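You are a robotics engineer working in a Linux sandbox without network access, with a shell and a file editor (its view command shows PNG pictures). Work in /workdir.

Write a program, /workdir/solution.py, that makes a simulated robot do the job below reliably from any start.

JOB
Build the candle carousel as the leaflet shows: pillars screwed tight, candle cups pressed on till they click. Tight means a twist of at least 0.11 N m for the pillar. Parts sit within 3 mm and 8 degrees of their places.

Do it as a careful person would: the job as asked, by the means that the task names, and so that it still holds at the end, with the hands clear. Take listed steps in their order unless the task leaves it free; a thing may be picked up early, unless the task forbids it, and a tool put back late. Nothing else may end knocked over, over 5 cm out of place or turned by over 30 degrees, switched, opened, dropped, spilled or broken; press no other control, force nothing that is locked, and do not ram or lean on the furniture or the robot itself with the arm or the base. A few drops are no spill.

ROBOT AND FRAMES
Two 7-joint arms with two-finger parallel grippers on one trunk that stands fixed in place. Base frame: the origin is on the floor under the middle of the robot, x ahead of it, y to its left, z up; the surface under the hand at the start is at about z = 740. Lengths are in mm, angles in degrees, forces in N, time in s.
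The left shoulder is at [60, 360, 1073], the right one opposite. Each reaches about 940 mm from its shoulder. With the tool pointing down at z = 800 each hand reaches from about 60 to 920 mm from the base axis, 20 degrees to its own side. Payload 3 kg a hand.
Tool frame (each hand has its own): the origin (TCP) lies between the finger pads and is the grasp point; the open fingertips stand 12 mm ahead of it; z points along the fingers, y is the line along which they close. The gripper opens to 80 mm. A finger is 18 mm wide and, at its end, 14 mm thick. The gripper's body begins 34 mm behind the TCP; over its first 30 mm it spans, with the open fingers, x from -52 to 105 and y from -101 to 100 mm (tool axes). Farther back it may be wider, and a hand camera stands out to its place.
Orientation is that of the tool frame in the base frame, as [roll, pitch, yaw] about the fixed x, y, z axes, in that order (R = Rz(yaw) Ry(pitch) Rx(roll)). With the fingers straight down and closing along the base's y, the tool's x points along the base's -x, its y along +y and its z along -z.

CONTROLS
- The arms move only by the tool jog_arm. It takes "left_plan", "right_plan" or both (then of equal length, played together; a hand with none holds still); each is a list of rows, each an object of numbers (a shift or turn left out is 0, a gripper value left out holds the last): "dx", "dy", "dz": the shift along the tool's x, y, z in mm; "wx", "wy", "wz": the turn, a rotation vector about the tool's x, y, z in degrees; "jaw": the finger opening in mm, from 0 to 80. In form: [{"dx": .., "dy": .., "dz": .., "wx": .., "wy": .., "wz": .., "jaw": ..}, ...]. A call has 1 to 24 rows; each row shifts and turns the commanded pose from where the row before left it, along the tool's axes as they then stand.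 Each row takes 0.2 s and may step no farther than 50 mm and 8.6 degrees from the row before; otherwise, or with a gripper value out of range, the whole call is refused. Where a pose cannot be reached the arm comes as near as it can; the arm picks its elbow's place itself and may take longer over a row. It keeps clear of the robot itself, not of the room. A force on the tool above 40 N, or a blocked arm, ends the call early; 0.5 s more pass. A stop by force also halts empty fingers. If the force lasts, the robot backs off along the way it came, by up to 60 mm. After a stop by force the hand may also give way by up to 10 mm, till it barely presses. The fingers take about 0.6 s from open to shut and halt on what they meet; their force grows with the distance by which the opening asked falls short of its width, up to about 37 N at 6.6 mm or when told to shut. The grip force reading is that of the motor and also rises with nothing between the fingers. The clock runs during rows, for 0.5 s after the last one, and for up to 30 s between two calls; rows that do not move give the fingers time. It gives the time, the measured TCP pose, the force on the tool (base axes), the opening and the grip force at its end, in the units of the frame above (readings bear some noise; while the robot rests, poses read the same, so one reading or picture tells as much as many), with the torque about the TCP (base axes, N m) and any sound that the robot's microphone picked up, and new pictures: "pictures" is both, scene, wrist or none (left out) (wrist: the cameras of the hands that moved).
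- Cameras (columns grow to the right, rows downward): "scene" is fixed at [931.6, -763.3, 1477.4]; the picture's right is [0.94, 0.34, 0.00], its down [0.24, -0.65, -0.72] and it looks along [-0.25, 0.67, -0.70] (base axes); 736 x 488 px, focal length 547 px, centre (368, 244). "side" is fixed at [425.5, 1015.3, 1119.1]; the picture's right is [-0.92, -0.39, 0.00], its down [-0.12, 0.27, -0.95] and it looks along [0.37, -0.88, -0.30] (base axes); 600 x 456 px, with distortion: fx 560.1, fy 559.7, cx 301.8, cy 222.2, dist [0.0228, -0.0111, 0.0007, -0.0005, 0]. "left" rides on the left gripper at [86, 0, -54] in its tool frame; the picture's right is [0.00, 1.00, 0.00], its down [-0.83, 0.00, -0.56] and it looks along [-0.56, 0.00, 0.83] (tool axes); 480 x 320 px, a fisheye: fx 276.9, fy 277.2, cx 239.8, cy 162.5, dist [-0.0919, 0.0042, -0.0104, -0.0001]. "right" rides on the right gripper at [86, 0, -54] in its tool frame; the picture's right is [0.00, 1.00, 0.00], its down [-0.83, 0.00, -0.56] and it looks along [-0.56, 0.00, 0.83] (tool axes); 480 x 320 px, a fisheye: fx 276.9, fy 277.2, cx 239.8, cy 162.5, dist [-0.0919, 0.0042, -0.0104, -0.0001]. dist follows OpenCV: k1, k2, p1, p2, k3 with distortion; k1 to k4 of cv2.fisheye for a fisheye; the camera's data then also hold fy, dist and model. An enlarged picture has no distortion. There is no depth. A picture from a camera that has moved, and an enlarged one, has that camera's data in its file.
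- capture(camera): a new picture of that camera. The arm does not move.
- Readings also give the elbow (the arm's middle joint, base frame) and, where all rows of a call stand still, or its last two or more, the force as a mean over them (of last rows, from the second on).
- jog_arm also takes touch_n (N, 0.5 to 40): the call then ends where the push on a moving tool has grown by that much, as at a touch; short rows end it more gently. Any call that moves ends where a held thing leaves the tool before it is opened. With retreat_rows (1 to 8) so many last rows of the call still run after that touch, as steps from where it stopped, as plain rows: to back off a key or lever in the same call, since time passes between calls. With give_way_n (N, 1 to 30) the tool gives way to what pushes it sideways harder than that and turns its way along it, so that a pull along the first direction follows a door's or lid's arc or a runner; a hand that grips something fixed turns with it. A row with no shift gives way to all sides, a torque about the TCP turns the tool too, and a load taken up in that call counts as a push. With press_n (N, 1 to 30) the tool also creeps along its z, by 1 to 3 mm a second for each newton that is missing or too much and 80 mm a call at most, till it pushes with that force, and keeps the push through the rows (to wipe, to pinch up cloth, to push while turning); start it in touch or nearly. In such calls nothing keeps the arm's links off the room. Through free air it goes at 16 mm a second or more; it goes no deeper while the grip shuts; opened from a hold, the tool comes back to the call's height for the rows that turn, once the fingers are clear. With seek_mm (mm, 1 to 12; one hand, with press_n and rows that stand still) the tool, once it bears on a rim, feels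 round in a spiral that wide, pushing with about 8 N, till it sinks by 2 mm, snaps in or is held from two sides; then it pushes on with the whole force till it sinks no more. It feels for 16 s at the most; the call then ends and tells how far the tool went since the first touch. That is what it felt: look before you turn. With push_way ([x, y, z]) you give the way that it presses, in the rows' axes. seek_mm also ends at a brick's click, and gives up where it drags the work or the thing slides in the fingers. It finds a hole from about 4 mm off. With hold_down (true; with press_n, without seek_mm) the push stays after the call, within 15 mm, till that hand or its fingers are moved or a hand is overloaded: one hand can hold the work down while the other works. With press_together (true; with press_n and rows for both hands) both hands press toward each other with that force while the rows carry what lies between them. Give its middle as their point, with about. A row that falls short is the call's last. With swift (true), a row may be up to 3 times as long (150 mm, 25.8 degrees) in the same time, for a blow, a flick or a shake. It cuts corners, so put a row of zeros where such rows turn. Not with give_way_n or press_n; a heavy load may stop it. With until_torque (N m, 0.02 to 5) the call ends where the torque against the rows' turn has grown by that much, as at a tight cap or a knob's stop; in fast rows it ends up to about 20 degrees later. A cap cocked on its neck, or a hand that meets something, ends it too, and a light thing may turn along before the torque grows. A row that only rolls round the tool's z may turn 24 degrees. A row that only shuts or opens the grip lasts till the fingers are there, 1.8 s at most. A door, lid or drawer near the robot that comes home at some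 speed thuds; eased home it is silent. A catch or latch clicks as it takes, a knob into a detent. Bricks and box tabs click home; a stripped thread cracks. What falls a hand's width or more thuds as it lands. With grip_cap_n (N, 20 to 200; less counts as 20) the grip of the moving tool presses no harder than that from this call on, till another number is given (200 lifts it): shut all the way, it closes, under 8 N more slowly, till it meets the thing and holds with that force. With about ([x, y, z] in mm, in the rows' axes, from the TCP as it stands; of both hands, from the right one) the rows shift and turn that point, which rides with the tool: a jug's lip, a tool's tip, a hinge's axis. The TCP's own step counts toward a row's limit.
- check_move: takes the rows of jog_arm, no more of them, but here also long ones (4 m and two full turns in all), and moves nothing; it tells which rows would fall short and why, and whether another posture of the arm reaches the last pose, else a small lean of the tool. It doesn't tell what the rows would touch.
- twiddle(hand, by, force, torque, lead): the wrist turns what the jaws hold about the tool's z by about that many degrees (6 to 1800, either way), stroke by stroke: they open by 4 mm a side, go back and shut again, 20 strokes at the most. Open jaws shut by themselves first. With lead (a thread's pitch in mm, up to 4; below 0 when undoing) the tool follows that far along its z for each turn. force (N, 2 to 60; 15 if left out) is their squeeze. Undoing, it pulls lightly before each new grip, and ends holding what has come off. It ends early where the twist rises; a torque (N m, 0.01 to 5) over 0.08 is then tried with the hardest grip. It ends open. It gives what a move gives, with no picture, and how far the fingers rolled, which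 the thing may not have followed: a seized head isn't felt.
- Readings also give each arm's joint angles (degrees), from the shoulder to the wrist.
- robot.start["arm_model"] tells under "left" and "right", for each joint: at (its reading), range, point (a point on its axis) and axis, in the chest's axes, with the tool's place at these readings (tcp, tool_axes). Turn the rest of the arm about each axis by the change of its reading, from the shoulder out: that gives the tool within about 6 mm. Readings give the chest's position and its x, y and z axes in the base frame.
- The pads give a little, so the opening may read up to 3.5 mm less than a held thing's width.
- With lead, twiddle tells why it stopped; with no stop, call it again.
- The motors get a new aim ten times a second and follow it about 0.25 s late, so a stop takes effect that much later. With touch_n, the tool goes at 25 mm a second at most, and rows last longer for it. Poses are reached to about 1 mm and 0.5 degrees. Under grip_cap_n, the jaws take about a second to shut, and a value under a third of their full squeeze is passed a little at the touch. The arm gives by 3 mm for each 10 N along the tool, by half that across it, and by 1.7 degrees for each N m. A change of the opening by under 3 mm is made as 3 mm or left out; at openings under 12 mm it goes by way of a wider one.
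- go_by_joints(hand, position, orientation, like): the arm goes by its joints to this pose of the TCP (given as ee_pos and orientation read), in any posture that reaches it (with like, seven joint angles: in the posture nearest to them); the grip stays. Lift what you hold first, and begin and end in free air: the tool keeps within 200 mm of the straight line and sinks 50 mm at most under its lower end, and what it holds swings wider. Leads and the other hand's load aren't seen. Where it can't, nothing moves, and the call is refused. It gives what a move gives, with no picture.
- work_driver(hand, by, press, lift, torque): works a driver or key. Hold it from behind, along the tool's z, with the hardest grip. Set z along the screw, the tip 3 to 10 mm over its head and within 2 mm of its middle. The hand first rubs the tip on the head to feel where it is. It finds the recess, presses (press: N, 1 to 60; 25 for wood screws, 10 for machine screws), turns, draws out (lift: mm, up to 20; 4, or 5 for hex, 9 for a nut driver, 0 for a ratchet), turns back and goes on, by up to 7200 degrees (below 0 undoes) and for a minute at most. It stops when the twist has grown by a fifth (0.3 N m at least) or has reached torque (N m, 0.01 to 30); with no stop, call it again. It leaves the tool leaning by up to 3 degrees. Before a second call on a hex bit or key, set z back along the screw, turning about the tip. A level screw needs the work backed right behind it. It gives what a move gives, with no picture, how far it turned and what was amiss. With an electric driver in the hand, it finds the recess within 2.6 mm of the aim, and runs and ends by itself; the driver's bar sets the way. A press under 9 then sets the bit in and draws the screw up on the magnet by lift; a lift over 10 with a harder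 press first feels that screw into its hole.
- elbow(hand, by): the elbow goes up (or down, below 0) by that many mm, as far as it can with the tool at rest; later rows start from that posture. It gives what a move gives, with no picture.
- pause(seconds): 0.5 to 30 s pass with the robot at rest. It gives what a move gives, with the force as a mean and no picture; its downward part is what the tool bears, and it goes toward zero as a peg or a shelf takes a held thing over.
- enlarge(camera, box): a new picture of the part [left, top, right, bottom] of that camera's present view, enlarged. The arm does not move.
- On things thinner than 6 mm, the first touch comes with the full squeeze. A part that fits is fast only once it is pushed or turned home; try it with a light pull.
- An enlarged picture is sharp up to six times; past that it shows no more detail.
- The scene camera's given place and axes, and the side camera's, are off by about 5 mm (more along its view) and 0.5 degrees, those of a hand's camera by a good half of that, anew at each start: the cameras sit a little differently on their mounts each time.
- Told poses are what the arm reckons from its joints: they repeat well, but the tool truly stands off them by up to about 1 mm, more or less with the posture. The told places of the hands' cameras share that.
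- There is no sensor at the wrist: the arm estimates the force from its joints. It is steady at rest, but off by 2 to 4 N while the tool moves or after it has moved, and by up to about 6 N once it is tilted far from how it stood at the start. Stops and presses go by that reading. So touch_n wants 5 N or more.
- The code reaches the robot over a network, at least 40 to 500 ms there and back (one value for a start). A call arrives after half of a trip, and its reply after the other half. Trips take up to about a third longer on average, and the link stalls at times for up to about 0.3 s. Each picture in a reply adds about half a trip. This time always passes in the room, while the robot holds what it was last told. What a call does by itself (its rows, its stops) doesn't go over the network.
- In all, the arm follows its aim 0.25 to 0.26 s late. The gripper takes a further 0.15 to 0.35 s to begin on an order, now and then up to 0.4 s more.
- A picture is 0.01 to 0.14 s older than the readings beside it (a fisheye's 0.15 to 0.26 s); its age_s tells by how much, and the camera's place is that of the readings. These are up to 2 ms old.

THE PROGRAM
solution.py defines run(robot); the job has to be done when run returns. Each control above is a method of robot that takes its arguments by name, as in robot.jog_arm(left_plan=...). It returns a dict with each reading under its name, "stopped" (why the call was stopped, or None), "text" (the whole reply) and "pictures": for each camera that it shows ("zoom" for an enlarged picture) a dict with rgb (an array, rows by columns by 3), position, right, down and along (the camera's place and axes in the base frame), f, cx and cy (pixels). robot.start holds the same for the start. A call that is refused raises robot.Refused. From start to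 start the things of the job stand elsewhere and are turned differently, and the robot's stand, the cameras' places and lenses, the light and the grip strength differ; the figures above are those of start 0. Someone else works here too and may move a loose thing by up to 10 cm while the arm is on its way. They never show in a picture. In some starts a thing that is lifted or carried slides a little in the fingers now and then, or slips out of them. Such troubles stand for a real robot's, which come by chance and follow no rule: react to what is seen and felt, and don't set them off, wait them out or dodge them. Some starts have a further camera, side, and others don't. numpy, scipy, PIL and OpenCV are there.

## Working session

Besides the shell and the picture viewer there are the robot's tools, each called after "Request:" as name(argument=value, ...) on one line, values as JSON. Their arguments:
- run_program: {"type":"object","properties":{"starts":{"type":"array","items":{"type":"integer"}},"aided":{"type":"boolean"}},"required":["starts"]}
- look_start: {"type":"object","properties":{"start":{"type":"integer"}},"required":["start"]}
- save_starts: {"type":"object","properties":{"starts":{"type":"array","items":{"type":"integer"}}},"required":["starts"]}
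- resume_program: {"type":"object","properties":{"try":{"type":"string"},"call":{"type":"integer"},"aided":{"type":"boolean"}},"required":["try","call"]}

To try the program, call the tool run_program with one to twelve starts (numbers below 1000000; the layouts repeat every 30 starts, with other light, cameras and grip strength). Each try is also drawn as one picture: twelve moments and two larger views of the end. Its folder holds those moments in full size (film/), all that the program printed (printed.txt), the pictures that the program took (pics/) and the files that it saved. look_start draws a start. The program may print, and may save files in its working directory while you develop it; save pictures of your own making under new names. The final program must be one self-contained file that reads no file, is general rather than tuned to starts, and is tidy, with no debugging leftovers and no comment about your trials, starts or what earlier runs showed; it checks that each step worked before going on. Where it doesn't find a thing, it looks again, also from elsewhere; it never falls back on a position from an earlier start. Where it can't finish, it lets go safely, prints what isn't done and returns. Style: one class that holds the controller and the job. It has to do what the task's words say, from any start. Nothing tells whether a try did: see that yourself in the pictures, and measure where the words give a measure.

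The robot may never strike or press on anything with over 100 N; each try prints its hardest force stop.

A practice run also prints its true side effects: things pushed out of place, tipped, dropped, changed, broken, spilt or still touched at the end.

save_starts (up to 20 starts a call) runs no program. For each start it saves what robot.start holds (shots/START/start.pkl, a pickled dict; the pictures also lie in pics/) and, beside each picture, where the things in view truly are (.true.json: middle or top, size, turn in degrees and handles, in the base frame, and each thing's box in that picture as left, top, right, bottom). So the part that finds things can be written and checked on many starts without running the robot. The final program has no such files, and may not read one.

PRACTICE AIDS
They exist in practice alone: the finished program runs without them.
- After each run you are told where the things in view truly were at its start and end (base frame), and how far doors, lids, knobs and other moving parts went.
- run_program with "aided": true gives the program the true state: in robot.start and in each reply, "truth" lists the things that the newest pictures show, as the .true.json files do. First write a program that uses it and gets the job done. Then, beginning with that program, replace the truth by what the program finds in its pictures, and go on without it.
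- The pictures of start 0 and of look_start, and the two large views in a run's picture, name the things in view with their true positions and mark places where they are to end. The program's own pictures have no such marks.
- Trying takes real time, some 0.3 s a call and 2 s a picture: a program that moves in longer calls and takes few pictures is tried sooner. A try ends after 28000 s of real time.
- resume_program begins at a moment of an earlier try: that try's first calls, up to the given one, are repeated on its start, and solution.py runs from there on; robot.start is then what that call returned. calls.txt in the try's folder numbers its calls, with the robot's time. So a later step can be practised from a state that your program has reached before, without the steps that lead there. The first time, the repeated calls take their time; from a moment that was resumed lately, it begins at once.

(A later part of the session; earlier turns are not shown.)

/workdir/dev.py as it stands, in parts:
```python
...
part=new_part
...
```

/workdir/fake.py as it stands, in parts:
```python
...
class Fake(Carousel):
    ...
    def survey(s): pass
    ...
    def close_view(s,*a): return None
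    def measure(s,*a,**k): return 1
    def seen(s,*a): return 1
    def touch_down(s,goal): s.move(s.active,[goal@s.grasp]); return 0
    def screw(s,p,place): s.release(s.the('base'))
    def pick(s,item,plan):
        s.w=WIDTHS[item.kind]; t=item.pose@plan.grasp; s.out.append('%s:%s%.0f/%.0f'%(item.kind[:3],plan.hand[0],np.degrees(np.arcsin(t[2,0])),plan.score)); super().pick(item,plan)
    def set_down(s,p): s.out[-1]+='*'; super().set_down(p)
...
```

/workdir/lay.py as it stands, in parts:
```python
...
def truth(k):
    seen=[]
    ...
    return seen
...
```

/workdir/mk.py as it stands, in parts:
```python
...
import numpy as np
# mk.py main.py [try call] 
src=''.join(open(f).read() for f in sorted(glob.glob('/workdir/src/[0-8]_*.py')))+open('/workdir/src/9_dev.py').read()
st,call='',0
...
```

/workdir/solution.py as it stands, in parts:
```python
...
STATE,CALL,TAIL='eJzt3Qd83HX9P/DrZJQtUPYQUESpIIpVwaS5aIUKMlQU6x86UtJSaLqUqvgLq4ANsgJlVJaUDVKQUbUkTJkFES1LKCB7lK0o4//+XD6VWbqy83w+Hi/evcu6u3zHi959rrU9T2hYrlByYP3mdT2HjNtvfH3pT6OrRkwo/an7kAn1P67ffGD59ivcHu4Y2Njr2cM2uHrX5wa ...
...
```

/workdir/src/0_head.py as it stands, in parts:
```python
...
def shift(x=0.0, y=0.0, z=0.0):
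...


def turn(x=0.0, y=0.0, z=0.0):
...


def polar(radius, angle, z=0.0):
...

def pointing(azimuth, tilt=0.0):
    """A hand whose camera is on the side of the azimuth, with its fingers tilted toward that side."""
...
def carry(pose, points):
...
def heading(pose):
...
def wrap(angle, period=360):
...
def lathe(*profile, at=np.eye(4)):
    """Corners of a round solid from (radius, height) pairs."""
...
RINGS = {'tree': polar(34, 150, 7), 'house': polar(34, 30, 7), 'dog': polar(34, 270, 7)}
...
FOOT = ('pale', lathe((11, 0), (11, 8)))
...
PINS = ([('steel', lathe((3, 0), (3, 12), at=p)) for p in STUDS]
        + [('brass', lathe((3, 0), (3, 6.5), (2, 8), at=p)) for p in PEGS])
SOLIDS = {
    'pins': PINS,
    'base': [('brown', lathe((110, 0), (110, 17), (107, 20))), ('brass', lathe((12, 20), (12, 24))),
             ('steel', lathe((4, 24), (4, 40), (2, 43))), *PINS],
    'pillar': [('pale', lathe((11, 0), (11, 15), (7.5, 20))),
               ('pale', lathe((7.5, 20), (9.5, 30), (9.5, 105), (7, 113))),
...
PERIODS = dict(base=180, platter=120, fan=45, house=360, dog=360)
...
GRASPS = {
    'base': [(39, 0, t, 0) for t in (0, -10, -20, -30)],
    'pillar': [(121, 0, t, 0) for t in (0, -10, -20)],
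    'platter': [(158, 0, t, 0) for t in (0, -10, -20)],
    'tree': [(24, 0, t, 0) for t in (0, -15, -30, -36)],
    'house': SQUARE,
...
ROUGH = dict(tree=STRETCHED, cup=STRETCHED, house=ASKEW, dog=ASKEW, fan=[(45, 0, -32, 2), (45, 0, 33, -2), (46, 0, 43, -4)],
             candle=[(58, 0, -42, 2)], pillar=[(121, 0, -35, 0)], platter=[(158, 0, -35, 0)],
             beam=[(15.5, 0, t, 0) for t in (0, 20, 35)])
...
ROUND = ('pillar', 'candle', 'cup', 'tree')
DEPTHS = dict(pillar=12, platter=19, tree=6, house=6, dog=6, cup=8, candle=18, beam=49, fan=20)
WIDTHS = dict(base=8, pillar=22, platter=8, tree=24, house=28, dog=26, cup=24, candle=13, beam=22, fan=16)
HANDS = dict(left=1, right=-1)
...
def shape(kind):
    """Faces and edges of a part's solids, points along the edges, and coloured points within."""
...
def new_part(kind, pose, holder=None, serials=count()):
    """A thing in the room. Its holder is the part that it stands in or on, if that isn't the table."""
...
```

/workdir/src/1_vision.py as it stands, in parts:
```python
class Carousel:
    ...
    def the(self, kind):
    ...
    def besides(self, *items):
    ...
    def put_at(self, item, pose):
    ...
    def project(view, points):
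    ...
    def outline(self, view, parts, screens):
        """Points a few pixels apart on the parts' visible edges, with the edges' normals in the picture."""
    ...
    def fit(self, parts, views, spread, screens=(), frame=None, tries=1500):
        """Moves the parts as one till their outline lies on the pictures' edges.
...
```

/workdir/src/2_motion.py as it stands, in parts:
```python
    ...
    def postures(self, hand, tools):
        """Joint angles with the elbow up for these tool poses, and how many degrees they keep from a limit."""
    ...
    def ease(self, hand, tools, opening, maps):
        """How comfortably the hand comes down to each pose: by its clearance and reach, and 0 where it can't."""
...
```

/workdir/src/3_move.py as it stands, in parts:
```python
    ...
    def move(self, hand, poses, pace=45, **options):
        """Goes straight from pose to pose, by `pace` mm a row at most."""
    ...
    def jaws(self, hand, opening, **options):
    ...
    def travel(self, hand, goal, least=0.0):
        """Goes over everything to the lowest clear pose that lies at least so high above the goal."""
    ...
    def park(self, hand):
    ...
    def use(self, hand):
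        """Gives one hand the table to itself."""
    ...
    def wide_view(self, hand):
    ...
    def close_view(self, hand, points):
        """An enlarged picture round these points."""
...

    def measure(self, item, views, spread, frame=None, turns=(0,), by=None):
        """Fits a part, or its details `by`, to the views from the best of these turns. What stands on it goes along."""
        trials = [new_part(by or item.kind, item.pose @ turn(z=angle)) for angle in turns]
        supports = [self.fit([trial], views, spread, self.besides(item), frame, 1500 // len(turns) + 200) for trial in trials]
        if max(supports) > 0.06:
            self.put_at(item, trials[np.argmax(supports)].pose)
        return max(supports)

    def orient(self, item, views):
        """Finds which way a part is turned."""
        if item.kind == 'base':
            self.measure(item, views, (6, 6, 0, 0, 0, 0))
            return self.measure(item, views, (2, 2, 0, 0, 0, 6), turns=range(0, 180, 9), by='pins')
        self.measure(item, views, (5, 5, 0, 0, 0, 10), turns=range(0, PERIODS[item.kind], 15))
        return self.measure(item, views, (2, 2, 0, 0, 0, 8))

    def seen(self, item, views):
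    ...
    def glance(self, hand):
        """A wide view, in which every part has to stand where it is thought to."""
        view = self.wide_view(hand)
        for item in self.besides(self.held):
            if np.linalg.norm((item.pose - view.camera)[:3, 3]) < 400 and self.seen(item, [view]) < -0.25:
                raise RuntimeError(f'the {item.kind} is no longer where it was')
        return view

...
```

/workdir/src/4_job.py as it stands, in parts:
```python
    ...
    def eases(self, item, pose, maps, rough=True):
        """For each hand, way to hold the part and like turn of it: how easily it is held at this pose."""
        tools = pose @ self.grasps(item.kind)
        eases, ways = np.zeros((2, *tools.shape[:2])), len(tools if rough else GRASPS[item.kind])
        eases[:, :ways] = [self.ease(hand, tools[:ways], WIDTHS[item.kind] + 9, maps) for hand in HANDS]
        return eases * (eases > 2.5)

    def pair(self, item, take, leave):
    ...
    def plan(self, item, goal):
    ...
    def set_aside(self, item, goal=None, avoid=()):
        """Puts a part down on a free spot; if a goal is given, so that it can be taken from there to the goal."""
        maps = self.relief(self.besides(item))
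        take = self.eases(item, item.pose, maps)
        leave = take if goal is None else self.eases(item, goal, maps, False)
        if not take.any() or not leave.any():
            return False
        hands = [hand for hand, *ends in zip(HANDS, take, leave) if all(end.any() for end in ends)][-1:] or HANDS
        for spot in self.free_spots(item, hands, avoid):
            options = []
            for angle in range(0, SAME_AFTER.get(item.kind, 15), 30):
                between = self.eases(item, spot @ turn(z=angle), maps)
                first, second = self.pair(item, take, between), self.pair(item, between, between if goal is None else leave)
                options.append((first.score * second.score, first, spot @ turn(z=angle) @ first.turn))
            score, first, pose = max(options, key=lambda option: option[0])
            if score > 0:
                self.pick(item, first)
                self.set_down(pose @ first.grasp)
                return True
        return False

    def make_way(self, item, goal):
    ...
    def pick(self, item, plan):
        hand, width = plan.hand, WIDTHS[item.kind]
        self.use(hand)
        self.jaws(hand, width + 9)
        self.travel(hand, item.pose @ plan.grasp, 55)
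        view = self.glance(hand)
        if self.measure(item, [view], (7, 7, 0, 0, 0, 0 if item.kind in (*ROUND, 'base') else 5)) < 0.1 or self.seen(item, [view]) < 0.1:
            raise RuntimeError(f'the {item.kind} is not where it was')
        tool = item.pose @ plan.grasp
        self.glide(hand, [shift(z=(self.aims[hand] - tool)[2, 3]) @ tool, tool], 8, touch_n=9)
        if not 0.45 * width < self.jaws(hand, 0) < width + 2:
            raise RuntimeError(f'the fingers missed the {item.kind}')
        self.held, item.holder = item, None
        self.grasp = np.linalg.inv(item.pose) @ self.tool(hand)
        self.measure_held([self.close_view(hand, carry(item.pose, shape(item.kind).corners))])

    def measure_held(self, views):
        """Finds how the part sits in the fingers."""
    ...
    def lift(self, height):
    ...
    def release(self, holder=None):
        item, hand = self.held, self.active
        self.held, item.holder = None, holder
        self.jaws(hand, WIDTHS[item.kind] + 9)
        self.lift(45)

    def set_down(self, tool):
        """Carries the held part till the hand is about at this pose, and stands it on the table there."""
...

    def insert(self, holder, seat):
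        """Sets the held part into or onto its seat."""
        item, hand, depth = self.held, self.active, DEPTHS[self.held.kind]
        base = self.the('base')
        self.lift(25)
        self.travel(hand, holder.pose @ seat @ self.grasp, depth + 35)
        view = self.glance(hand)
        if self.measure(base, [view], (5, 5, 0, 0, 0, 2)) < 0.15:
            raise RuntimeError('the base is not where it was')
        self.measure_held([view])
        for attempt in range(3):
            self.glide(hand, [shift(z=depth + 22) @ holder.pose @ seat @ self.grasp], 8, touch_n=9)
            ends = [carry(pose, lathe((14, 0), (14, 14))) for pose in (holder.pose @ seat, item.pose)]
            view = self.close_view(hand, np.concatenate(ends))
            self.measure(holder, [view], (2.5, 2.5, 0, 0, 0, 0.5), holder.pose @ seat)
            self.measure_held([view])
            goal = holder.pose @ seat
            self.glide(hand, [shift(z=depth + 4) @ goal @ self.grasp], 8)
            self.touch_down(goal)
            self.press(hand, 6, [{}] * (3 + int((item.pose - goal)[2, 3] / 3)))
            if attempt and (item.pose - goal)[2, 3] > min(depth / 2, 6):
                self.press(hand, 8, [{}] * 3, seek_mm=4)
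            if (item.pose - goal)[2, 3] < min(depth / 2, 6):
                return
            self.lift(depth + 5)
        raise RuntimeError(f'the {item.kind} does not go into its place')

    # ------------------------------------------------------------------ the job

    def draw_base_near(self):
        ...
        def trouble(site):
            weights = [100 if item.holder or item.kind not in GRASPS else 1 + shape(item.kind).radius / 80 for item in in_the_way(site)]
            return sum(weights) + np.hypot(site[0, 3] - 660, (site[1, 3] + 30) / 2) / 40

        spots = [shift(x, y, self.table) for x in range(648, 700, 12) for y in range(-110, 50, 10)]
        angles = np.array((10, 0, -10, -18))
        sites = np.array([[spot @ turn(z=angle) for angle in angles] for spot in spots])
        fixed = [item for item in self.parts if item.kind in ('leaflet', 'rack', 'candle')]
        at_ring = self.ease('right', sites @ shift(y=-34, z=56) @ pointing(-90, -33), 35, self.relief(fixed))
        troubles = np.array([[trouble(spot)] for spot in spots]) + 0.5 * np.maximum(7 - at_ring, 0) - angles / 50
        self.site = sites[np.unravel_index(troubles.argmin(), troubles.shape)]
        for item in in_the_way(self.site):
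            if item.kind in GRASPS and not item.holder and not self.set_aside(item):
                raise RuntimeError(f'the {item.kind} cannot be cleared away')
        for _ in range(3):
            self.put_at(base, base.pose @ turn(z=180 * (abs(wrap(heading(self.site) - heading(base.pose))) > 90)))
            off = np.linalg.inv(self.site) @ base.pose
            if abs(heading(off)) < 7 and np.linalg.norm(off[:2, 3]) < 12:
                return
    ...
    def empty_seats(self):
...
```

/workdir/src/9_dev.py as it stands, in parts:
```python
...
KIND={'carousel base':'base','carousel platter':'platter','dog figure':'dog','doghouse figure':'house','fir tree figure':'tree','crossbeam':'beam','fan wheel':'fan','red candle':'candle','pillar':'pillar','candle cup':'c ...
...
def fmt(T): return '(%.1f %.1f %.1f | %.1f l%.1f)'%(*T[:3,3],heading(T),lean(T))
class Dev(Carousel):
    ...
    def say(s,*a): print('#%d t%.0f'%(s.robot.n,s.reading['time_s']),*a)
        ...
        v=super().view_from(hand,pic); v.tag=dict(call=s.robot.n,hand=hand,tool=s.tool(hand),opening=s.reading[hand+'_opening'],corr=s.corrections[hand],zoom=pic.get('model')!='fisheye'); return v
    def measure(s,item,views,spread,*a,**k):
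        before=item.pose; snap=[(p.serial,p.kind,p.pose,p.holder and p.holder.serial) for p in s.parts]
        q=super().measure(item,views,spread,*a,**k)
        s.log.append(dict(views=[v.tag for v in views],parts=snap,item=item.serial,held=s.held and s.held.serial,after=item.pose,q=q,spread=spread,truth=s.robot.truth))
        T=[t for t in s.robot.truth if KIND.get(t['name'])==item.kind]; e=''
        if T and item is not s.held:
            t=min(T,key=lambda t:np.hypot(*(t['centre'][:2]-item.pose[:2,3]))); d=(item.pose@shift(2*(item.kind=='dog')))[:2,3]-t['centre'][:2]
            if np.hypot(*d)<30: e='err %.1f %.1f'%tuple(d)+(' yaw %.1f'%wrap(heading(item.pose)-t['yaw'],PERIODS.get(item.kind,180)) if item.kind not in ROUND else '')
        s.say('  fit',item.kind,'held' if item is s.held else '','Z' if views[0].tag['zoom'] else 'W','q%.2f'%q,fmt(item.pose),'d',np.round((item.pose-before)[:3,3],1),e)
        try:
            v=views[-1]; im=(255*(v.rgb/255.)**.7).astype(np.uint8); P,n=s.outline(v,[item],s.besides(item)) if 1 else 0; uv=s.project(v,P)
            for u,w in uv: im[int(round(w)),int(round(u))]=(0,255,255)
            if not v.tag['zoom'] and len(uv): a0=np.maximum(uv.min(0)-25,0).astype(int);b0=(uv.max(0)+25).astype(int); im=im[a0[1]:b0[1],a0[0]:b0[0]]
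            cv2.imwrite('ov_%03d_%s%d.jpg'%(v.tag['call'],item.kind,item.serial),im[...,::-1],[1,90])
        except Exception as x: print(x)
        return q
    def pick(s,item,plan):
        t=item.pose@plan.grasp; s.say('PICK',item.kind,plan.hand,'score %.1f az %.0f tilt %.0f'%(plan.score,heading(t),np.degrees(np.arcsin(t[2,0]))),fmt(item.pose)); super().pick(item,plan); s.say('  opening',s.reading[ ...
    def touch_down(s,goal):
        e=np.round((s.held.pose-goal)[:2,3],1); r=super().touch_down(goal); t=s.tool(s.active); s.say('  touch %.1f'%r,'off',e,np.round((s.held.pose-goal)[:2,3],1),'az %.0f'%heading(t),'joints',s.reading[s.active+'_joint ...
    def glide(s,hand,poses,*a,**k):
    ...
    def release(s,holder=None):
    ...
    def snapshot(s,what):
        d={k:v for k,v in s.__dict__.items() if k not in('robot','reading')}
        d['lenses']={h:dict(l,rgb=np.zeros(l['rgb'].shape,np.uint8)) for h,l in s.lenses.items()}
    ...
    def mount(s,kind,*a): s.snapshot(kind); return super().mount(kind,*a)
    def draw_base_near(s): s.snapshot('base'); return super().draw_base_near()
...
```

```bash
cd /workdir; cp -r src src_bak1; python3 - <<'E'
import re
def sub(f,a,b,n=1):
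    s=open(f).read(); assert s.count(a)>=1,(f,a); open(f,'w').write(s.replace(a,b) if n==0 else s.replace(a,b,n))
H,V,M,MV,J=['src/%s.py'%n for n in('0_head','1_vision','2_motion','3_move','4_job')]
sub(H,"""    'pins': PINS,
""","""    'pins': PINS,
    'foot': [FOOT],
    'shaft': [('brass', lathe((4, 110), (4, 170)))],
""")
sub(H,"WIDTHS = dict(base=8, pillar=22, platter=8, tree=24, house=28, dog=26,","""SEATED = dict(pillar=6, platter=6, tree=0.8, house=0.8, dog=0.8, cup=5.5, candle=6, beam=5, fan=8)
PECKS = ((0, 0), (-1.3, 0), (1.3, 0), (0, 1.2), (0, -1.2), (-2.6, 0), (2.6, 0))
WIDTHS = dict(base=8, pillar=22, platter=8, tree=24, house=26, dog=22,""")
sub(MV,'''    def measure(self, item, views, spread, frame=None, turns=(0,), by=None):
        """Fits a part, or its details `by`, to the views from the best of these turns. What stands on it goes along."""
        trials = [new_part(by or item.kind, item.pose @ turn(z=angle)) for angle in turns]
        supports = [self.fit([trial], views, spread, self.besides(item), frame, 1500 // len(turns) + 200) for trial in trials]
        if max(supports) > 0.06:
            self.put_at(item, trials[np.argmax(supports)].pose)
        return max(supports)

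    def orient(self, item, views):
        """Finds which way a part is turned."""
        if item.kind == 'base':
            self.measure(item, views, (6, 6, 0, 0, 0, 0))
            return self.measure(item, views, (2, 2, 0, 0, 0, 6), turns=range(0, 180, 9), by='pins')
        self.measure(item, views, (5, 5, 0, 0, 0, 10), turns=range(0, PERIODS[item.kind], 15))
        return self.measure(item, views, (2, 2, 0, 0, 0, 8))
''','''    def locate(self, item, views, spread, frame=None, turns=(0,), by=None):
        """Fits a part, or its details `by`, to the views from the best of these turns: the support, and the pose."""
        trials = [new_part(by or item.kind, item.pose @ turn(z=angle)) for angle in turns]
        supports = [self.fit([trial], views, spread, self.besides(item), frame, 1500 // len(turns) + 200) for trial in trials]
        return max(supports), trials[np.argmax(supports)].pose if max(supports) > 0.06 else item.pose

    def measure(self, item, *details, **options):
        """Locates a part and notes its pose. What stands on it goes along."""
        support, pose = self.locate(item, *details, **options)
        self.put_at(item, pose)
        return support

    def orient(self, item, views, within=180, off=6):
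        """Finds which way a part is turned, within so many degrees of how it is thought to be."""
        within = min(within, PERIODS[item.kind] // 2)
        if item.kind == 'base':
            support = self.measure(item, views, (off, off, 0, 0, 0, 0))
            self.measure(item, views, (2, 2, 0, 0, 0, 6), turns=range(-within, within + 1, 9), by='pins')
            return support
        self.measure(item, views, (off, off, 0, 0, 0, 10), turns=range(-within, within + 1, 15))
        return self.measure(item, views, (2, 2, 0, 0, 0, 8))
''')
sub(J,'''        eases, ways = np.zeros((2, *tools.shape[:2])), len(tools if rough else GRASPS[item.kind])
        eases[:, :ways] = [self.ease(hand, tools[:ways], WIDTHS[item.kind] + 9, maps) for hand in HANDS]
        return eases * (eases > 2.5)
''','''        eases, ways = np.zeros((2, *tools.shape[:2])), len(GRASPS[item.kind])
        eases[:, :ways] = [self.ease(hand, tools[:ways], self.gape(item), maps) for hand in HANDS]
        if rough and item.kind in ROUGH:
            eases[:, ways:] = [self.ease(hand, tools[ways:], self.gape(item, True), maps) for hand in HANDS]
        return eases * (eases > 2.5)

    @staticmethod
    def gape(item, rough=False):
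        """How wide the fingers open round a part."""
        return WIDTHS[item.kind] + 9 + 7 * (rough and item.kind in ('house', 'dog'))
''')
sub(J,'''        hand, width = plan.hand, WIDTHS[item.kind]
        self.use(hand)
        self.jaws(hand, width + 9)
''','''        hand, self.opened = plan.hand, self.gape(item, plan.rough)
        self.use(hand)
        self.jaws(hand, self.opened)
''')
sub(J,'''        if not 0.45 * width < self.jaws(hand, 0) < width + 2:
            raise RuntimeError(f'the fingers missed the {item.kind}')
        self.held, item.holder = item, None
        self.grasp = np.linalg.inv(item.pose) @ self.tool(hand)
        self.measure_held([self.close_view(hand, carry(item.pose, shape(item.kind).corners))])
''','''        if not 0.45 * WIDTHS[item.kind] < self.jaws(hand, 0) < self.opened - 3:
            self.jaws(hand, self.opened)
            raise RuntimeError(f'the fingers missed the {item.kind}')
        self.held, item.holder = item, None
        self.grasp = np.linalg.inv(item.pose) @ self.tool(hand)
        view = self.close_view(hand, carry(item.pose, shape(item.kind).corners))
        if plan.rough and item.kind in ('house', 'dog'):
            self.orient(item, [view], 45, 3)
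        self.measure_held([view])
''')
sub(J,"self.jaws(hand, WIDTHS[item.kind] + 9)\n        self.lift(45)","self.jaws(hand, self.opened)\n        self.lift(45)")
s=open(J).read()
a=s.index("    def insert(self, holder, seat):"); b=s.index("    # ------------------------------------------------------------------ the job")
s=s[:a]+'''    def line_up(self, holder, seat):
        """Looks at the seat and at the held part's foot; returns the tool pose that brings the one to the other."""
        item, hand, goal = self.held, self.active, holder.pose @ seat
        hover = shift(z=DEPTHS[item.kind] + 22) @ goal @ self.grasp
        if item.kind in ('beam', 'fan'):
            platter = self.the('platter')
            self.glide(hand, [hover @ shift(y=45)], 15, touch_n=9)
            view = self.close_view(hand, carry(platter.pose, lathe((20, 120), (20, 175))))
            top = self.locate(platter, [view], (2, 2, 0, 2, 2, 0), by='shaft')[1] @ shift(z=170)
            goal = shift(*(top - goal)[:2, 3]) @ goal
            self.measure_held([self.wide_view(hand)])
            return goal @ self.grasp
        self.glide(hand, [hover], 8, touch_n=9)
        view = self.close_view(hand, np.concatenate([carry(pose, lathe((15, 0), (15, 25))) for pose in (goal, item.pose)]))
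        self.measure_held([view])
        foot = item.pose
        if item.kind in RINGS:
            self.measure(holder, [view], (0, 0, 0, 0, 0, 6))
            goal = holder.pose @ seat
            found = self.locate(holder, [view], (2.5, 2.5, 2, 0, 0, 0.5), goal)[1] @ seat @ polar(-1, heading(self.grasp))
            foot = self.locate(item, [view], (2.5, 2.5, 2, 0, 0, 0), by='foot')[1]
        elif item.kind == 'platter':
            found = goal
        else:
            found = self.locate(holder, [view], (4, 4, 0, 0, 0, 0), by='pins' if holder.kind == 'base' else None)[1] @ seat
        return shift(*(found - goal + item.pose - foot)[:2, 3]) @ goal @ self.grasp

    def insert(self, holder, seat):
        """Sets the held part into or onto its seat. Where it bears too high, it is lifted and tried a little aside."""
        item, hand, depth = self.held, self.active, DEPTHS[self.held.kind]
        self.lift(25)
        self.travel(hand, holder.pose @ seat @ self.grasp, depth + 35)
        view = self.glance(hand)
        if self.orient(self.the('base'), [view], 0) < 0.15:
            raise RuntimeError('the base is not where it was')
        self.measure_held([view])
        for x, y in PECKS:
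            tool = self.line_up(holder, seat)
            aside = shift(*carry(turn(z=heading(tool)), (x, y, 0)))
            goal = aside @ tool @ np.linalg.inv(self.grasp)
            self.glide(hand, [shift(z=depth + 4) @ goal @ self.grasp], 8)
            if item.kind == 'beam' and not self.move(hand, [shift(z=26) @ goal @ self.grasp], 2.5, touch_n=6):
                goal = aside @ holder.pose @ seat
                self.glide(hand, [shift(z=22) @ goal @ self.grasp])
            if item.kind != 'beam' or (item.pose - goal)[2, 3] < 30:
                self.touch_down(goal)
                self.press(hand, 6, [{}] * (3 + int((item.pose - goal)[2, 3] / 3)))
            if (item.pose - goal)[2, 3] < SEATED[item.kind]:
                return
            self.lift(depth + 8 - (item.pose - goal)[2, 3])
        raise RuntimeError(f'the {item.kind} does not go into its place')

'''+s[b:]
open(J,'w').write(s)
sub(J,'''        troubles = np.array([[trouble(spot)] for spot in spots]) + 0.5 * np.maximum(7 - at_ring, 0) - angles / 50
''','''        at_stud = self.postures('right', (sites @ shift(71, z=180) @ pointing(0)).reshape(-1, 4, 4))[1].reshape(at_ring.shape)
        troubles = (np.array([[trouble(spot)] for spot in spots]) + 0.5 * np.maximum(7 - at_ring, 0)
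                    + np.maximum(10 - at_stud, 0) - angles / 50)
''')
sub(J,'''            view = self.wide_view(hand)
            self.measure(holder, [view], (4, 4, 0, 0, 0, 8), item.pose, turns=(0,))
            self.measure(holder, [view], (3, 3, 0, 0, 0, 4), item.pose)
''','''            view = self.wide_view(hand)
            self.measure(holder, [view], (3, 3, 0, 0, 0, 30), item.pose)
            self.orient(holder, [view], 9)
''')
sub(J,"""                self.set_down(pose @ first.grasp)
""","""                self.set_down(pose @ first.grasp)
                if item.kind in ('house', 'dog'):
                    self.orient(item, [self.close_view(first.hand, carry(item.pose, shape(item.kind).corners))], 30, 3)
""")
D='src/9_dev.py'
s=open(D).read()
a=s.index("    def measure(s,item"); b=s.index("    def pick(s,item")
s=s[:a]+'''    def locate(s,item,views,spread,frame=None,turns=(0,),by=None):
        before=item.pose; snap=[(p.serial,p.kind,p.pose,p.holder and p.holder.serial) for p in s.parts]
        q,T=super().locate(item,views,spread,frame,turns,by)
        s.log.append(dict(views=[v.tag for v in views],parts=snap,item=item.serial,held=s.held and s.held.serial,after=T,q=q,spread=spread,by=by,frame=frame,truth=s.robot.truth))
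        L=[t for t in s.robot.truth if KIND.get(t['name'])==item.kind]; e=''
        if L and item is not s.held:
            t=min(L,key=lambda t:np.hypot(*(t['centre'][:2]-T[:2,3]))); d=(T@shift(2*(item.kind=='dog')))[:2,3]-t['centre'][:2]
            if np.hypot(*d)<30: e='err %.1f %.1f'%tuple(d)+(' yaw %.1f'%wrap(heading(T)-t['yaw'],PERIODS.get(item.kind,180)) if item.kind not in ROUND else '')
        s.say('  fit',by or item.kind,'held' if item is s.held else '','Z' if views[0].tag['zoom'] else 'W','q%.2f'%q,fmt(T),'d',np.round((T-before)[:3,3],1),e)
        try:
            v=views[-1]; im=(255*(v.rgb/255.)**.7).astype(np.uint8); P,n=s.outline(v,[new_part(by or item.kind,T)],s.besides(item)); uv=s.project(v,P)
            for u,w in uv: im[int(round(w)),int(round(u))]=(0,255,255)
            if not v.tag['zoom'] and len(uv): a0=np.maximum(uv.min(0)-25,0).astype(int);b0=(uv.max(0)+25).astype(int); im=im[a0[1]:b0[1],a0[0]:b0[0]]
            cv2.imwrite('ov_%03d_%s.jpg'%(v.tag['call'],by or item.kind),im[...,::-1],[1,90])
        except Exception as x: print(x)
        return q,T
    def press(s,hand,force,rows,**o):
        r=super().press(hand,force,rows,**o)
        if s.held and getattr(s,'goal',None) is not None: s.say('  PROUD',s.held.kind,force,np.round((s.held.pose-s.goal)[[2,0,1],3],1))
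        return r
'''+s[b:]
s=s.replace("e=np.round((s.held.pose-goal)[:2,3],1); r=","s.goal=goal; e=np.round((s.held.pose-goal)[:2,3],1); r=").replace(",'joints',s.reading[s.active+'_joint angles']); return r","); return r")
s=s.replace("if k not in('robot','reading')","if k not in('robot','reading','seats')")
open(D,'w').write(s)
E
python3 - <<'E'
import sys; sys.path.insert(0,'/workdir')
from lay import truth
T={k:[t['centre'][:2] for t in truth(k) if t['name']=='carousel base'][0] for k in range(30)}
F={k:[t['centre'][:2] for t in truth(k) if t['name']=='pillar'][0] for k in range(30)}
print(T)
E
cat dev.py | head -30
```

```text
{0: [673.0, -16.0], 1: [790.0, 4.0], 2: [760.0, 82.0], 3: [737.0, 87.0], 4: [731.0, -112.0], 5: [774.0, -19.0], 6: [776.0, -111.0], 7: [783.0, 49.0], 8: [774.0, 17.0], 9: [708.0, -8.0], 10: [756.0, -41.0], 11: [757.0, 4.0], 12: [775.0, -87.0], 13: [780.0, -9.0], 14: [737.0, 98.0], 15: [784.0, 35.0], 16: [772.0, 0.0], 17: [761.0, 9.0], 18: [783.0, -7.0], 19: [744.0, 100.0], 20: [730.0, -10.0], 21: [695.0, 109.0], 22: [744.0, -1.0], 23: [753.0, 46.0], 24: [744.0, -50.0], 25: [825.0, 20.0], 26: [719.0, 139.0], 27: [744.0, 0.0], 28: [783.0, -10.0], 29: [782.0, -63.0]}
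import pickle,glob,numpy as np,cv2,time
exec(''.join(open(f).read() for f in sorted(glob.glob('/workdir/src/[0-8]_*.py'))))
part=new_part
from rect import tile,save
C=Carousel.__new__(Carousel)
KS=(30,31,32,34,37,42,44,49,51,54,55,56)
def load(k): return pickle.load(open(f'/workdir/runs/012_start{k}/data.pkl','rb'))
def T44(pR):
    T=np.eye(4);T[:3,3]=pR[0];T[:3,:3]=pR[1];return T
def draw(view,parts,screens=(),sc=1,gamma=.7,crop=False):
    im=(255*(view.rgb/255.)**gamma).astype(np.uint8); im=cv2.resize(im,None,fx=sc,fy=sc,interpolation=cv2.INTER_CUBIC)
    P,n=C.outline(view,parts,screens); uv=(C.project(view,P)+.5)*sc-.5
    for u,v in uv: im[int(round(v)),int(round(u))]=(0,255,255)
    if crop and len(uv):
        a=np.maximum(uv.min(0)-15,0).astype(int);b=(uv.max(0)+15).astype(int); im=im[a[1]:b[1],a[0]:b[0]]
    return im
KIND={'carousel base':'base','carousel platter':'platter','dog figure':'dog','doghouse figure':'house','fir tree figure':'tree','crossbeam':'beam','fan wheel':'fan','red candle':'candle','pillar':'pillar','candle cup':'cup'}
def tpart(t):
    p=shift(t['centre'][0],t['centre'][1],t['foot_top_z'][0])@turn(z=t['yaw']); k=KIND[t['name']]
    return part(k,p@shift(-2) if k=='dog' else p)
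from scipy.spatial import cKDTree
def refine(kind,build,par,items,sig=None,iters=6,first=True):
    """items: list of dict(parts,views,spread,frame,screens); joint GN over shape parameters"""
    names=list(par); x0=np.array([par[n] for n in names],float); x=x0.copy(); sg=np.array([(sig or {}).get(n,1.) for n in names])
    def setp(x): SOLIDS[kind]=build(SimpleNamespace(**dict(zip(names,x)))); shape.cache_clear()
    for it in items: it['o']=[p.pose for p in it['parts']]; it.setdefault('screens',()); it.setdefault('frame',it['parts'][0].pose)
    for k in range(iters):
        setp(x); Q=[]
        for it in items:
            for p,o in zip(it['parts'],it['o']): p.pose=o
```

```bash
cd /workdir; python3 - <<'E'
s=open('fake.py').read()
s=s.replace("    def measure(s,*a,**k): return 1\n","    def locate(s,item,*a,**k): return 1,item.pose\n    def wide_view(s,h): return None\n").replace("def screw(s,p,place): s.release(s.the('base'))","def screw(s,p): pass").replace("s.w=WIDTHS[item.kind];","s.w=WIDTHS[item.kind]-1;")
open('fake.py','w').write(s)
E
cat > m_part.py <<'E'
def main(c):
    if not STATE:
        b=[t for t in c.robot.truth if t['name']=='carousel base'][0]['centre']
        G={(673,-16):'A',(708,-8):'A',(730,-10):'B',(744,-1):'B',(744,-50):'C',(757,4):'C'}
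        c.group=G[min(G,key=lambda p:np.hypot(p[0]-b[0],p[1]-b[1]))]
        c.site=c.the('base').pose; c.survey(); c.draw_base_near()
    kinds=dict(A=['cup','candle'],B=['platter','tree','house','dog'],C=['pillar','platter','beam','fan'])[c.group]
    fails=0
    while [s for s in c.empty_seats() if s[0] in kinds]:
        step=[s for s in c.empty_seats() if s[0] in kinds][0]
        try: c.mount(*step)
        except RuntimeError as e:
            c.say('!!!!!',e); fails+=1
            if c.held or fails>1: return
            c.lift(40); c.survey()
    for hand in HANDS: c.park(hand)
E
(timeout 500 python3 fake.py 0 20 24 > f0.txt 2>&1 &  timeout 500 python3 fake.py 9 22 11 > f1.txt 2>&1; wait); cat f0.txt f1.txt; python3 mk.py m_part.py
```

```text
0 site [660. -30.] 10 hou:r-15/18* dog:r0/19* 43
20 site [660. -30.] 10 tre:r43/9* hou:r30/15* dog:r0/19* 45
24 site [684. -60.] 10 can:r0/19* hou:r-15/18* dog:r0/19* fan:l43/8* 55
9 site [660. -30.] 10 tre:r20/13* 43
22 site [672. -60.] 10 dog:r20/10* 42
11 site [684. -40.] 10 hou:r0/19* tre:r43/9* hou:r0/19* 51
```

Request:
run_program(starts=[90,99,110,112,114,101], aided=true)

```text
start 90: the program ran to its end; ended at 439 s after 198 calls; force stops 0; side effects: none; picture: runs/018_start90/film.png
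truly, at the start (base frame, mm): carousel base middle [673.0, -16.0, 761.0], turned 176.0 degrees; carousel platter middle [708.0, 209.0, 825.0], turned 103.0 degrees; dog figure middle [706.0, -363.0, 763.0], turned 32.0 degrees; doghouse figure middle [859.0, -418.0, 762.0], turned 158.0 degrees; fir tree figure middle [706.0, -300.0, 766.0], turned -66.0 degrees; crossbeam middle [650.0, 417.0, 746.0], turned -113.0 degrees; fan wheel middle [837.0, 426.0, 765.0], turned -32.0 degrees; red candle middle [787.0, -199.0, 786.0], turned -94.0 degrees; red candle middle [785.0, -241.0, 786.0], turned -94.0 degrees; red candle middle [782.0, -282.0, 786.0], turned -94.0 degrees; red candle middle [779.0, -324.0, 786.0], turned -94.0 degrees; pillar middle [776.0, -372.0, 819.0], turned -4.0 degrees; pillar middle [773.0, -422.0, 819.0], turned -4.0 degrees; candle cup middle [697.0, -230.0, 754.0], turned 150.0 degrees; candle cup middle [620.0, -188.0, 754.0], turned 42.0 degrees; candle cup middle [579.0, -253.0, 754.0], turned 61.0 degrees
truly, at the end (base frame, mm): carousel base middle [666.0, -29.0, 761.0], turned -171.0 degrees; carousel platter middle [708.0, 209.0, 825.0], turned 103.0 degrees; dog figure middle [706.0, -363.0, 763.0], turned 32.0 degrees; doghouse figure middle [859.0, -418.0, 762.0], turned 158.0 degrees; fir tree figure middle [706.0, -300.0, 766.0], turned -66.0 degrees; crossbeam middle [650.0, 417.0, 746.0], turned -113.0 degrees; fan wheel middle [837.0, 426.0, 765.0], turned -32.0 degrees; red candle middle [595.0, 23.0, 810.0], turned -66.0 degrees; red candle middle [614.0, -100.0, 810.0], turned -82.0 degrees; red candle middle [737.0, -81.0, 810.0], turned -67.0 degrees; red candle middle [717.0, 42.0, 810.0], turned -66.0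 degrees; pillar middle [776.0, -372.0, 819.0], turned -4.0 degrees; pillar middle [773.0, -422.0, 819.0], turned -4.0 degrees; candle cup middle [595.0, 23.0, 774.0], turned -127.0 degrees; candle cup middle [718.0, 42.0, 774.0], turned 21.0 degrees; candle cup middle [736.0, -81.0, 774.0], turned 55.0 degrees

start 99: the program ran to its end; ended at 432 s after 209 calls; force stops 0; side effects: none; picture: runs/018_start99/film.png
truly, at the start (base frame, mm): carousel base middle [708.0, -8.0, 761.0], turned -91.0 degrees; carousel platter middle [767.0, 181.0, 825.0], turned -2.0 degrees; dog figure middle [563.0, 129.0, 763.0], turned 152.0 degrees; doghouse figure middle [634.0, -290.0, 762.0], turned -11.0 degrees; fir tree figure middle [883.0, -288.0, 766.0], turned 71.0 degrees; crossbeam middle [627.0, 372.0, 746.0], turned 108.0 degrees; fan wheel middle [898.0, 426.0, 765.0], turned 129.0 degrees; red candle middle [794.0, -185.0, 786.0], turned -91.0 degrees; red candle middle [793.0, -227.0, 786.0], turned -91.0 degrees; red candle middle [792.0, -269.0, 786.0], turned -91.0 degrees; red candle middle [791.0, -311.0, 786.0], turned -91.0 degrees; pillar middle [790.0, -359.0, 819.0], turned -1.0 degrees; pillar middle [789.0, -409.0, 819.0], turned -1.0 degrees; candle cup middle [567.0, -219.0, 754.0], turned 155.0 degrees; candle cup middle [623.0, -166.0, 754.0], turned -174.0 degrees; candle cup middle [615.0, -390.0, 754.0], turned 111.0 degrees
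truly, at the end (base frame, mm): carousel base middle [663.0, -29.0, 761.0], turned -167.0 degrees; carousel platter middle [767.0, 181.0, 825.0], turned -2.0 degrees; dog figure middle [563.0, 129.0, 763.0], turned 152.0 degrees; doghouse figure middle [634.0, -290.0, 762.0], turned -11.0 degrees; fir tree figure middle [883.0, -288.0, 766.0], turned 71.0 degrees; crossbeam middle [627.0, 372.0, 746.0], turned 108.0 degrees; fan wheel middle [898.0, 426.0, 765.0], turned 129.0 degrees; red candle middle [588.0, 17.0, 810.0], turned -76.0 degrees; red candle middle [738.0, -74.0, 810.0], turned -77.0 degrees; red candle middle [618.0, -104.0, 810.0], turned -76.0 degrees; red candle middle [709.0, 46.0, 810.0], turned 14.0 degrees; pillar middle [790.0, -359.0, 819.0], turned -1.0 degrees; pillar middle [789.0, -409.0, 819.0], turned -1.0 degrees; candle cup middle [738.0, -75.0, 774.0], turned 179.0 degrees; candle cup middle [709.0, 46.0, 774.0], turned -151.0 degrees; candle cup middle [618.0, -103.0, 774.0], turned 152.0 degrees

start 110: the program ran to its end; ended at 177 s after 79 calls; force stops 0; side effects: none; picture: runs/018_start110/film.png
truly, at the start (base frame, mm): carousel base middle [730.0, -10.0, 761.0], turned -90.0 degrees; carousel platter middle [677.0, 244.0, 825.0], turned -107.0 degrees; dog figure middle [650.0, -362.0, 763.0], turned -130.0 degrees; doghouse figure middle [692.0, -234.0, 762.0], turned -31.0 degrees; fir tree figure middle [912.0, -110.0, 766.0], turned -45.0 degrees; crossbeam middle [607.0, 471.0, 746.0], turned -85.0 degrees; fan wheel middle [752.0, 443.0, 765.0], turned 164.0 degrees; red candle middle [780.0, -161.0, 786.0], turned -87.0 degrees; red candle middle [782.0, -203.0, 786.0],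 turned -87.0 degrees; red candle middle [784.0, -245.0, 786.0], turned -87.0 degrees; red candle middle [786.0, -287.0, 786.0], turned -87.0 degrees; pillar middle [789.0, -335.0, 819.0], turned 3.0 degrees; pillar middle [791.0, -385.0, 819.0], turned 3.0 degrees; candle cup middle [709.0, -169.0, 754.0], turned -117.0 degrees; candle cup middle [817.0, -465.0, 754.0], turned -61.0 degrees; candle cup middle [704.0, -344.0, 754.0], turned 23.0 degrees
truly, at the end (base frame, mm): carousel base middle [661.0, -30.0, 761.0], turned -166.0 degrees; carousel platter middle [661.0, -30.0, 849.0], turned -2.0 degrees; dog figure middle [650.0, -362.0, 763.0], turned -130.0 degrees; doghouse figure middle [692.0, -234.0, 762.0], turned -31.0 degrees; fir tree figure middle [961.0, -108.0, 750.0], turned -100.0 degrees; crossbeam middle [607.0, 471.0, 746.0], turned -85.0 degrees; fan wheel middle [752.0, 443.0, 765.0], turned 164.0 degrees; red candle middle [780.0, -161.0, 786.0], turned -87.0 degrees; red candle middle [782.0, -203.0, 786.0], turned -87.0 degrees; red candle middle [784.0, -245.0, 786.0], turned -87.0 degrees; red candle middle [786.0, -287.0, 786.0], turned -87.0 degrees; pillar middle [789.0, -335.0, 819.0], turned 3.0 degrees; pillar middle [791.0, -385.0, 819.0], turned 3.0 degrees; candle cup middle [709.0, -169.0, 754.0], turned -117.0 degrees; candle cup middle [817.0, -465.0, 754.0], turned -61.0 degrees; candle cup middle [704.0, -344.0, 754.0], turned 23.0 degrees

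start 112: the program ran to its end; ended at 577 s after 253 calls; force stops 0; side effects: none; picture: runs/018_start112/film.png
truly, at the start (base frame, mm): carousel base middle [744.0, -1.0, 761.0], turned -88.0 degrees; carousel platter middle [604.0, 208.0, 825.0], turned -124.0 degrees; dog figure middle [885.0, -167.0, 763.0], turned -117.0 degrees; doghouse figure middle [625.0, -409.0, 762.0], turned -2.0 degrees; fir tree figure middle [916.0, -387.0, 766.0], turned 144.0 degrees; crossbeam middle [606.0, 504.0, 746.0], turned 77.0 degrees; fan wheel middle [855.0, 376.0, 765.0], turned 7.0 degrees; red candle middle [797.0, -170.0, 786.0], turned -90.0 degrees; red candle middle [797.0, -212.0, 786.0], turned -90.0 degrees; red candle middle [797.0, -254.0, 786.0], turned -90.0 degrees; red candle middle [797.0, -296.0, 786.0], turned -90.0 degrees; pillar middle [797.0, -344.0, 819.0], turned 0.0 degrees; pillar middle [797.0, -394.0, 819.0], turned 0.0 degrees; candle cup middle [723.0, -192.0, 754.0], turned -173.0 degrees; candle cup middle [564.0, 32.0, 754.0], turned 74.0 degrees; candle cup middle [691.0, -509.0, 754.0], turned -175.0 degrees
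truly, at the end (base frame, mm): carousel base middle [697.0, -30.0, 761.0], turned -166.0 degrees; carousel platter middle [697.0, -30.0, 849.0], turned -124.0 degrees; dog figure middle [697.0, -64.0, 793.0], turned 1.0 degrees; doghouse figure middle [728.0, -15.0, 792.0], turned -3.0 degrees; fir tree figure middle [669.0, -10.0, 796.0], turned -174.0 degrees; crossbeam middle [606.0, 504.0, 746.0], turned 77.0 degrees; fan wheel middle [855.0, 376.0, 765.0], turned 7.0 degrees; red candle middle [797.0, -170.0, 786.0], turned -90.0 degrees; red candle middle [797.0, -212.0, 786.0], turned -90.0 degrees; red candle middle [797.0, -254.0, 786.0], turned -90.0 degrees; red candle middle [797.0, -296.0, 786.0], turned -90.0 degrees; pillar middle [797.0, -344.0, 819.0], turned -1.0 degrees; pillar middle [660.0, -607.0, 811.0], turned -30.0 degrees; candle cup middle [723.0, -192.0, 754.0], turned -173.0 degrees; candle cup middle [564.0, 32.0, 754.0], turned 74.0 degrees; candle cup middle [691.0, -509.0, 754.0], turned -175.0 degrees

start 114: the program ran to its end; ended at 534 s after 201 calls; force stops 0; side effects: none; picture: runs/018_start114/film.png
truly, at the start (base frame, mm): carousel base middle [744.0, -50.0, 761.0], turned -90.0 degrees; carousel platter middle [730.0, 134.0, 825.0], turned -1.0 degrees; dog figure middle [665.0, -237.0, 763.0], turned 62.0 degrees; doghouse figure middle [850.0, -240.0, 762.0], turned 11.0 degrees; fir tree figure middle [627.0, -343.0, 766.0], turned 50.0 degrees; crossbeam middle [681.0, 324.0, 746.0], turned 79.0 degrees; fan wheel middle [951.0, 291.0, 765.0], turned -105.0 degrees; red candle middle [782.0, -222.0, 786.0], turned -90.0 degrees; red candle middle [782.0, -264.0, 786.0], turned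 -90.0 degrees; red candle middle [782.0, -306.0, 786.0], turned -90.0 degrees; red candle middle [782.0, -348.0, 786.0], turned -90.0 degrees; pillar middle [782.0, -396.0, 819.0], turned 0.0 degrees; pillar middle [782.0, -446.0, 819.0], turned 0.0 degrees; candle cup middle [852.0, -300.0, 754.0], turned 105.0 degrees; candle cup middle [579.0, -156.0, 754.0], turned 0.0 degrees; candle cup middle [716.0, -337.0, 754.0], turned 29.0 degrees
truly, at the end (base frame, mm): carousel base middle [688.0, -89.0, 761.0], turned 169.0 degrees; carousel platter middle [688.0, -89.0, 849.0], turned -27.0 degrees; dog figure middle [665.0, -237.0, 763.0], turned 62.0 degrees; doghouse figure middle [850.0, -240.0, 762.0], turned 11.0 degrees; fir tree figure middle [627.0, -343.0, 766.0], turned 50.0 degrees; crossbeam middle [688.0, -89.0, 891.0], turned 170.0 degrees; fan wheel middle [688.0, -89.0, 943.0], turned -11.0 degrees; red candle middle [782.0, -222.0, 786.0], turned -90.0 degrees; red candle middle [782.0, -264.0, 786.0], turned -90.0 degrees; red candle middle [782.0, -306.0, 786.0], turned -90.0 degrees; red candle middle [782.0, -348.0, 786.0], turned -90.0 degrees; pillar middle [757.0, -102.0, 832.0], turned 7.0 degrees; pillar middle [619.0, -76.0, 832.0], turned 5.0 degrees; candle cup middle [852.0, -300.0, 754.0], turned 105.0 degrees; candle cup middle [579.0, -156.0, 754.0], turned 0.0 degrees; candle cup middle [716.0, -337.0, 754.0], turned 29.0 degrees

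start 101: the program ran to its end; ended at 156 s after 66 calls; force stops 0; side effects: carousel pillar is still touched; picture: runs/018_start101/film.png
truly, at the start (base frame, mm): carousel base middle [757.0, 4.0, 761.0], turned -86.0 degrees; carousel platter middle [618.0, 226.0, 825.0], turned -85.0 degrees; dog figure middle [652.0, -194.0, 763.0], turned 3.0 degrees; doghouse figure middle [584.0, -85.0, 762.0], turned 82.0 degrees; fir tree figure middle [933.0, -189.0, 766.0], turned 146.0 degrees; crossbeam middle [667.0, 401.0, 746.0], turned -149.0 degrees; fan wheel middle [782.0, 237.0, 765.0], turned 86.0 degrees; red candle middle [801.0, -169.0, 786.0], turned -88.0 degrees; red candle middle [802.0, -211.0, 786.0], turned -88.0 degrees; red candle middle [804.0, -253.0, 786.0], turned -88.0 degrees; red candle middle [806.0, -295.0, 786.0], turned -88.0 degrees; pillar middle [807.0, -343.0, 819.0], turned 2.0 degrees; pillar middle [809.0, -393.0, 819.0], turned 2.0 degrees; candle cup middle [568.0, 34.0, 754.0], turned -8.0 degrees; candle cup middle [689.0, -264.0, 754.0], turned 162.0 degrees; candle cup middle [724.0, -176.0, 754.0], turned -162.0 degrees
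truly, at the end (base frame, mm): carousel base middle [684.0, -40.0, 761.0], turned -166.0 degrees; carousel platter middle [618.0, 226.0, 825.0], turned -85.0 degrees; dog figure middle [652.0, -194.0, 763.0], turned 3.0 degrees; doghouse figure middle [615.0, -345.0, 762.0], turned 60.0 degrees; fir tree figure middle [933.0, -189.0, 766.0], turned 146.0 degrees; crossbeam middle [667.0, 401.0, 746.0], turned -149.0 degrees; fan wheel middle [782.0, 237.0, 765.0], turned 86.0 degrees; red candle middle [801.0, -156.0, 786.0], turned -88.0 degrees; red candle middle [802.0, -198.0, 786.0], turned -88.0 degrees; red candle middle [804.0, -240.0, 786.0], turned -88.0 degrees; red candle middle [806.0, -279.0, 786.0], turned -92.0 degrees; pillar middle [748.0, -38.0, 854.0], turned 34.0 degrees; pillar middle [809.0, -380.0, 819.0], turned 2.0 degrees; candle cup middle [568.0, 34.0, 754.0], turned -8.0 degrees; candle cup middle [689.0, -264.0, 754.0], turned 162.0 degrees; candle cup middle [724.0, -176.0, 754.0], turned -162.0 degrees
```

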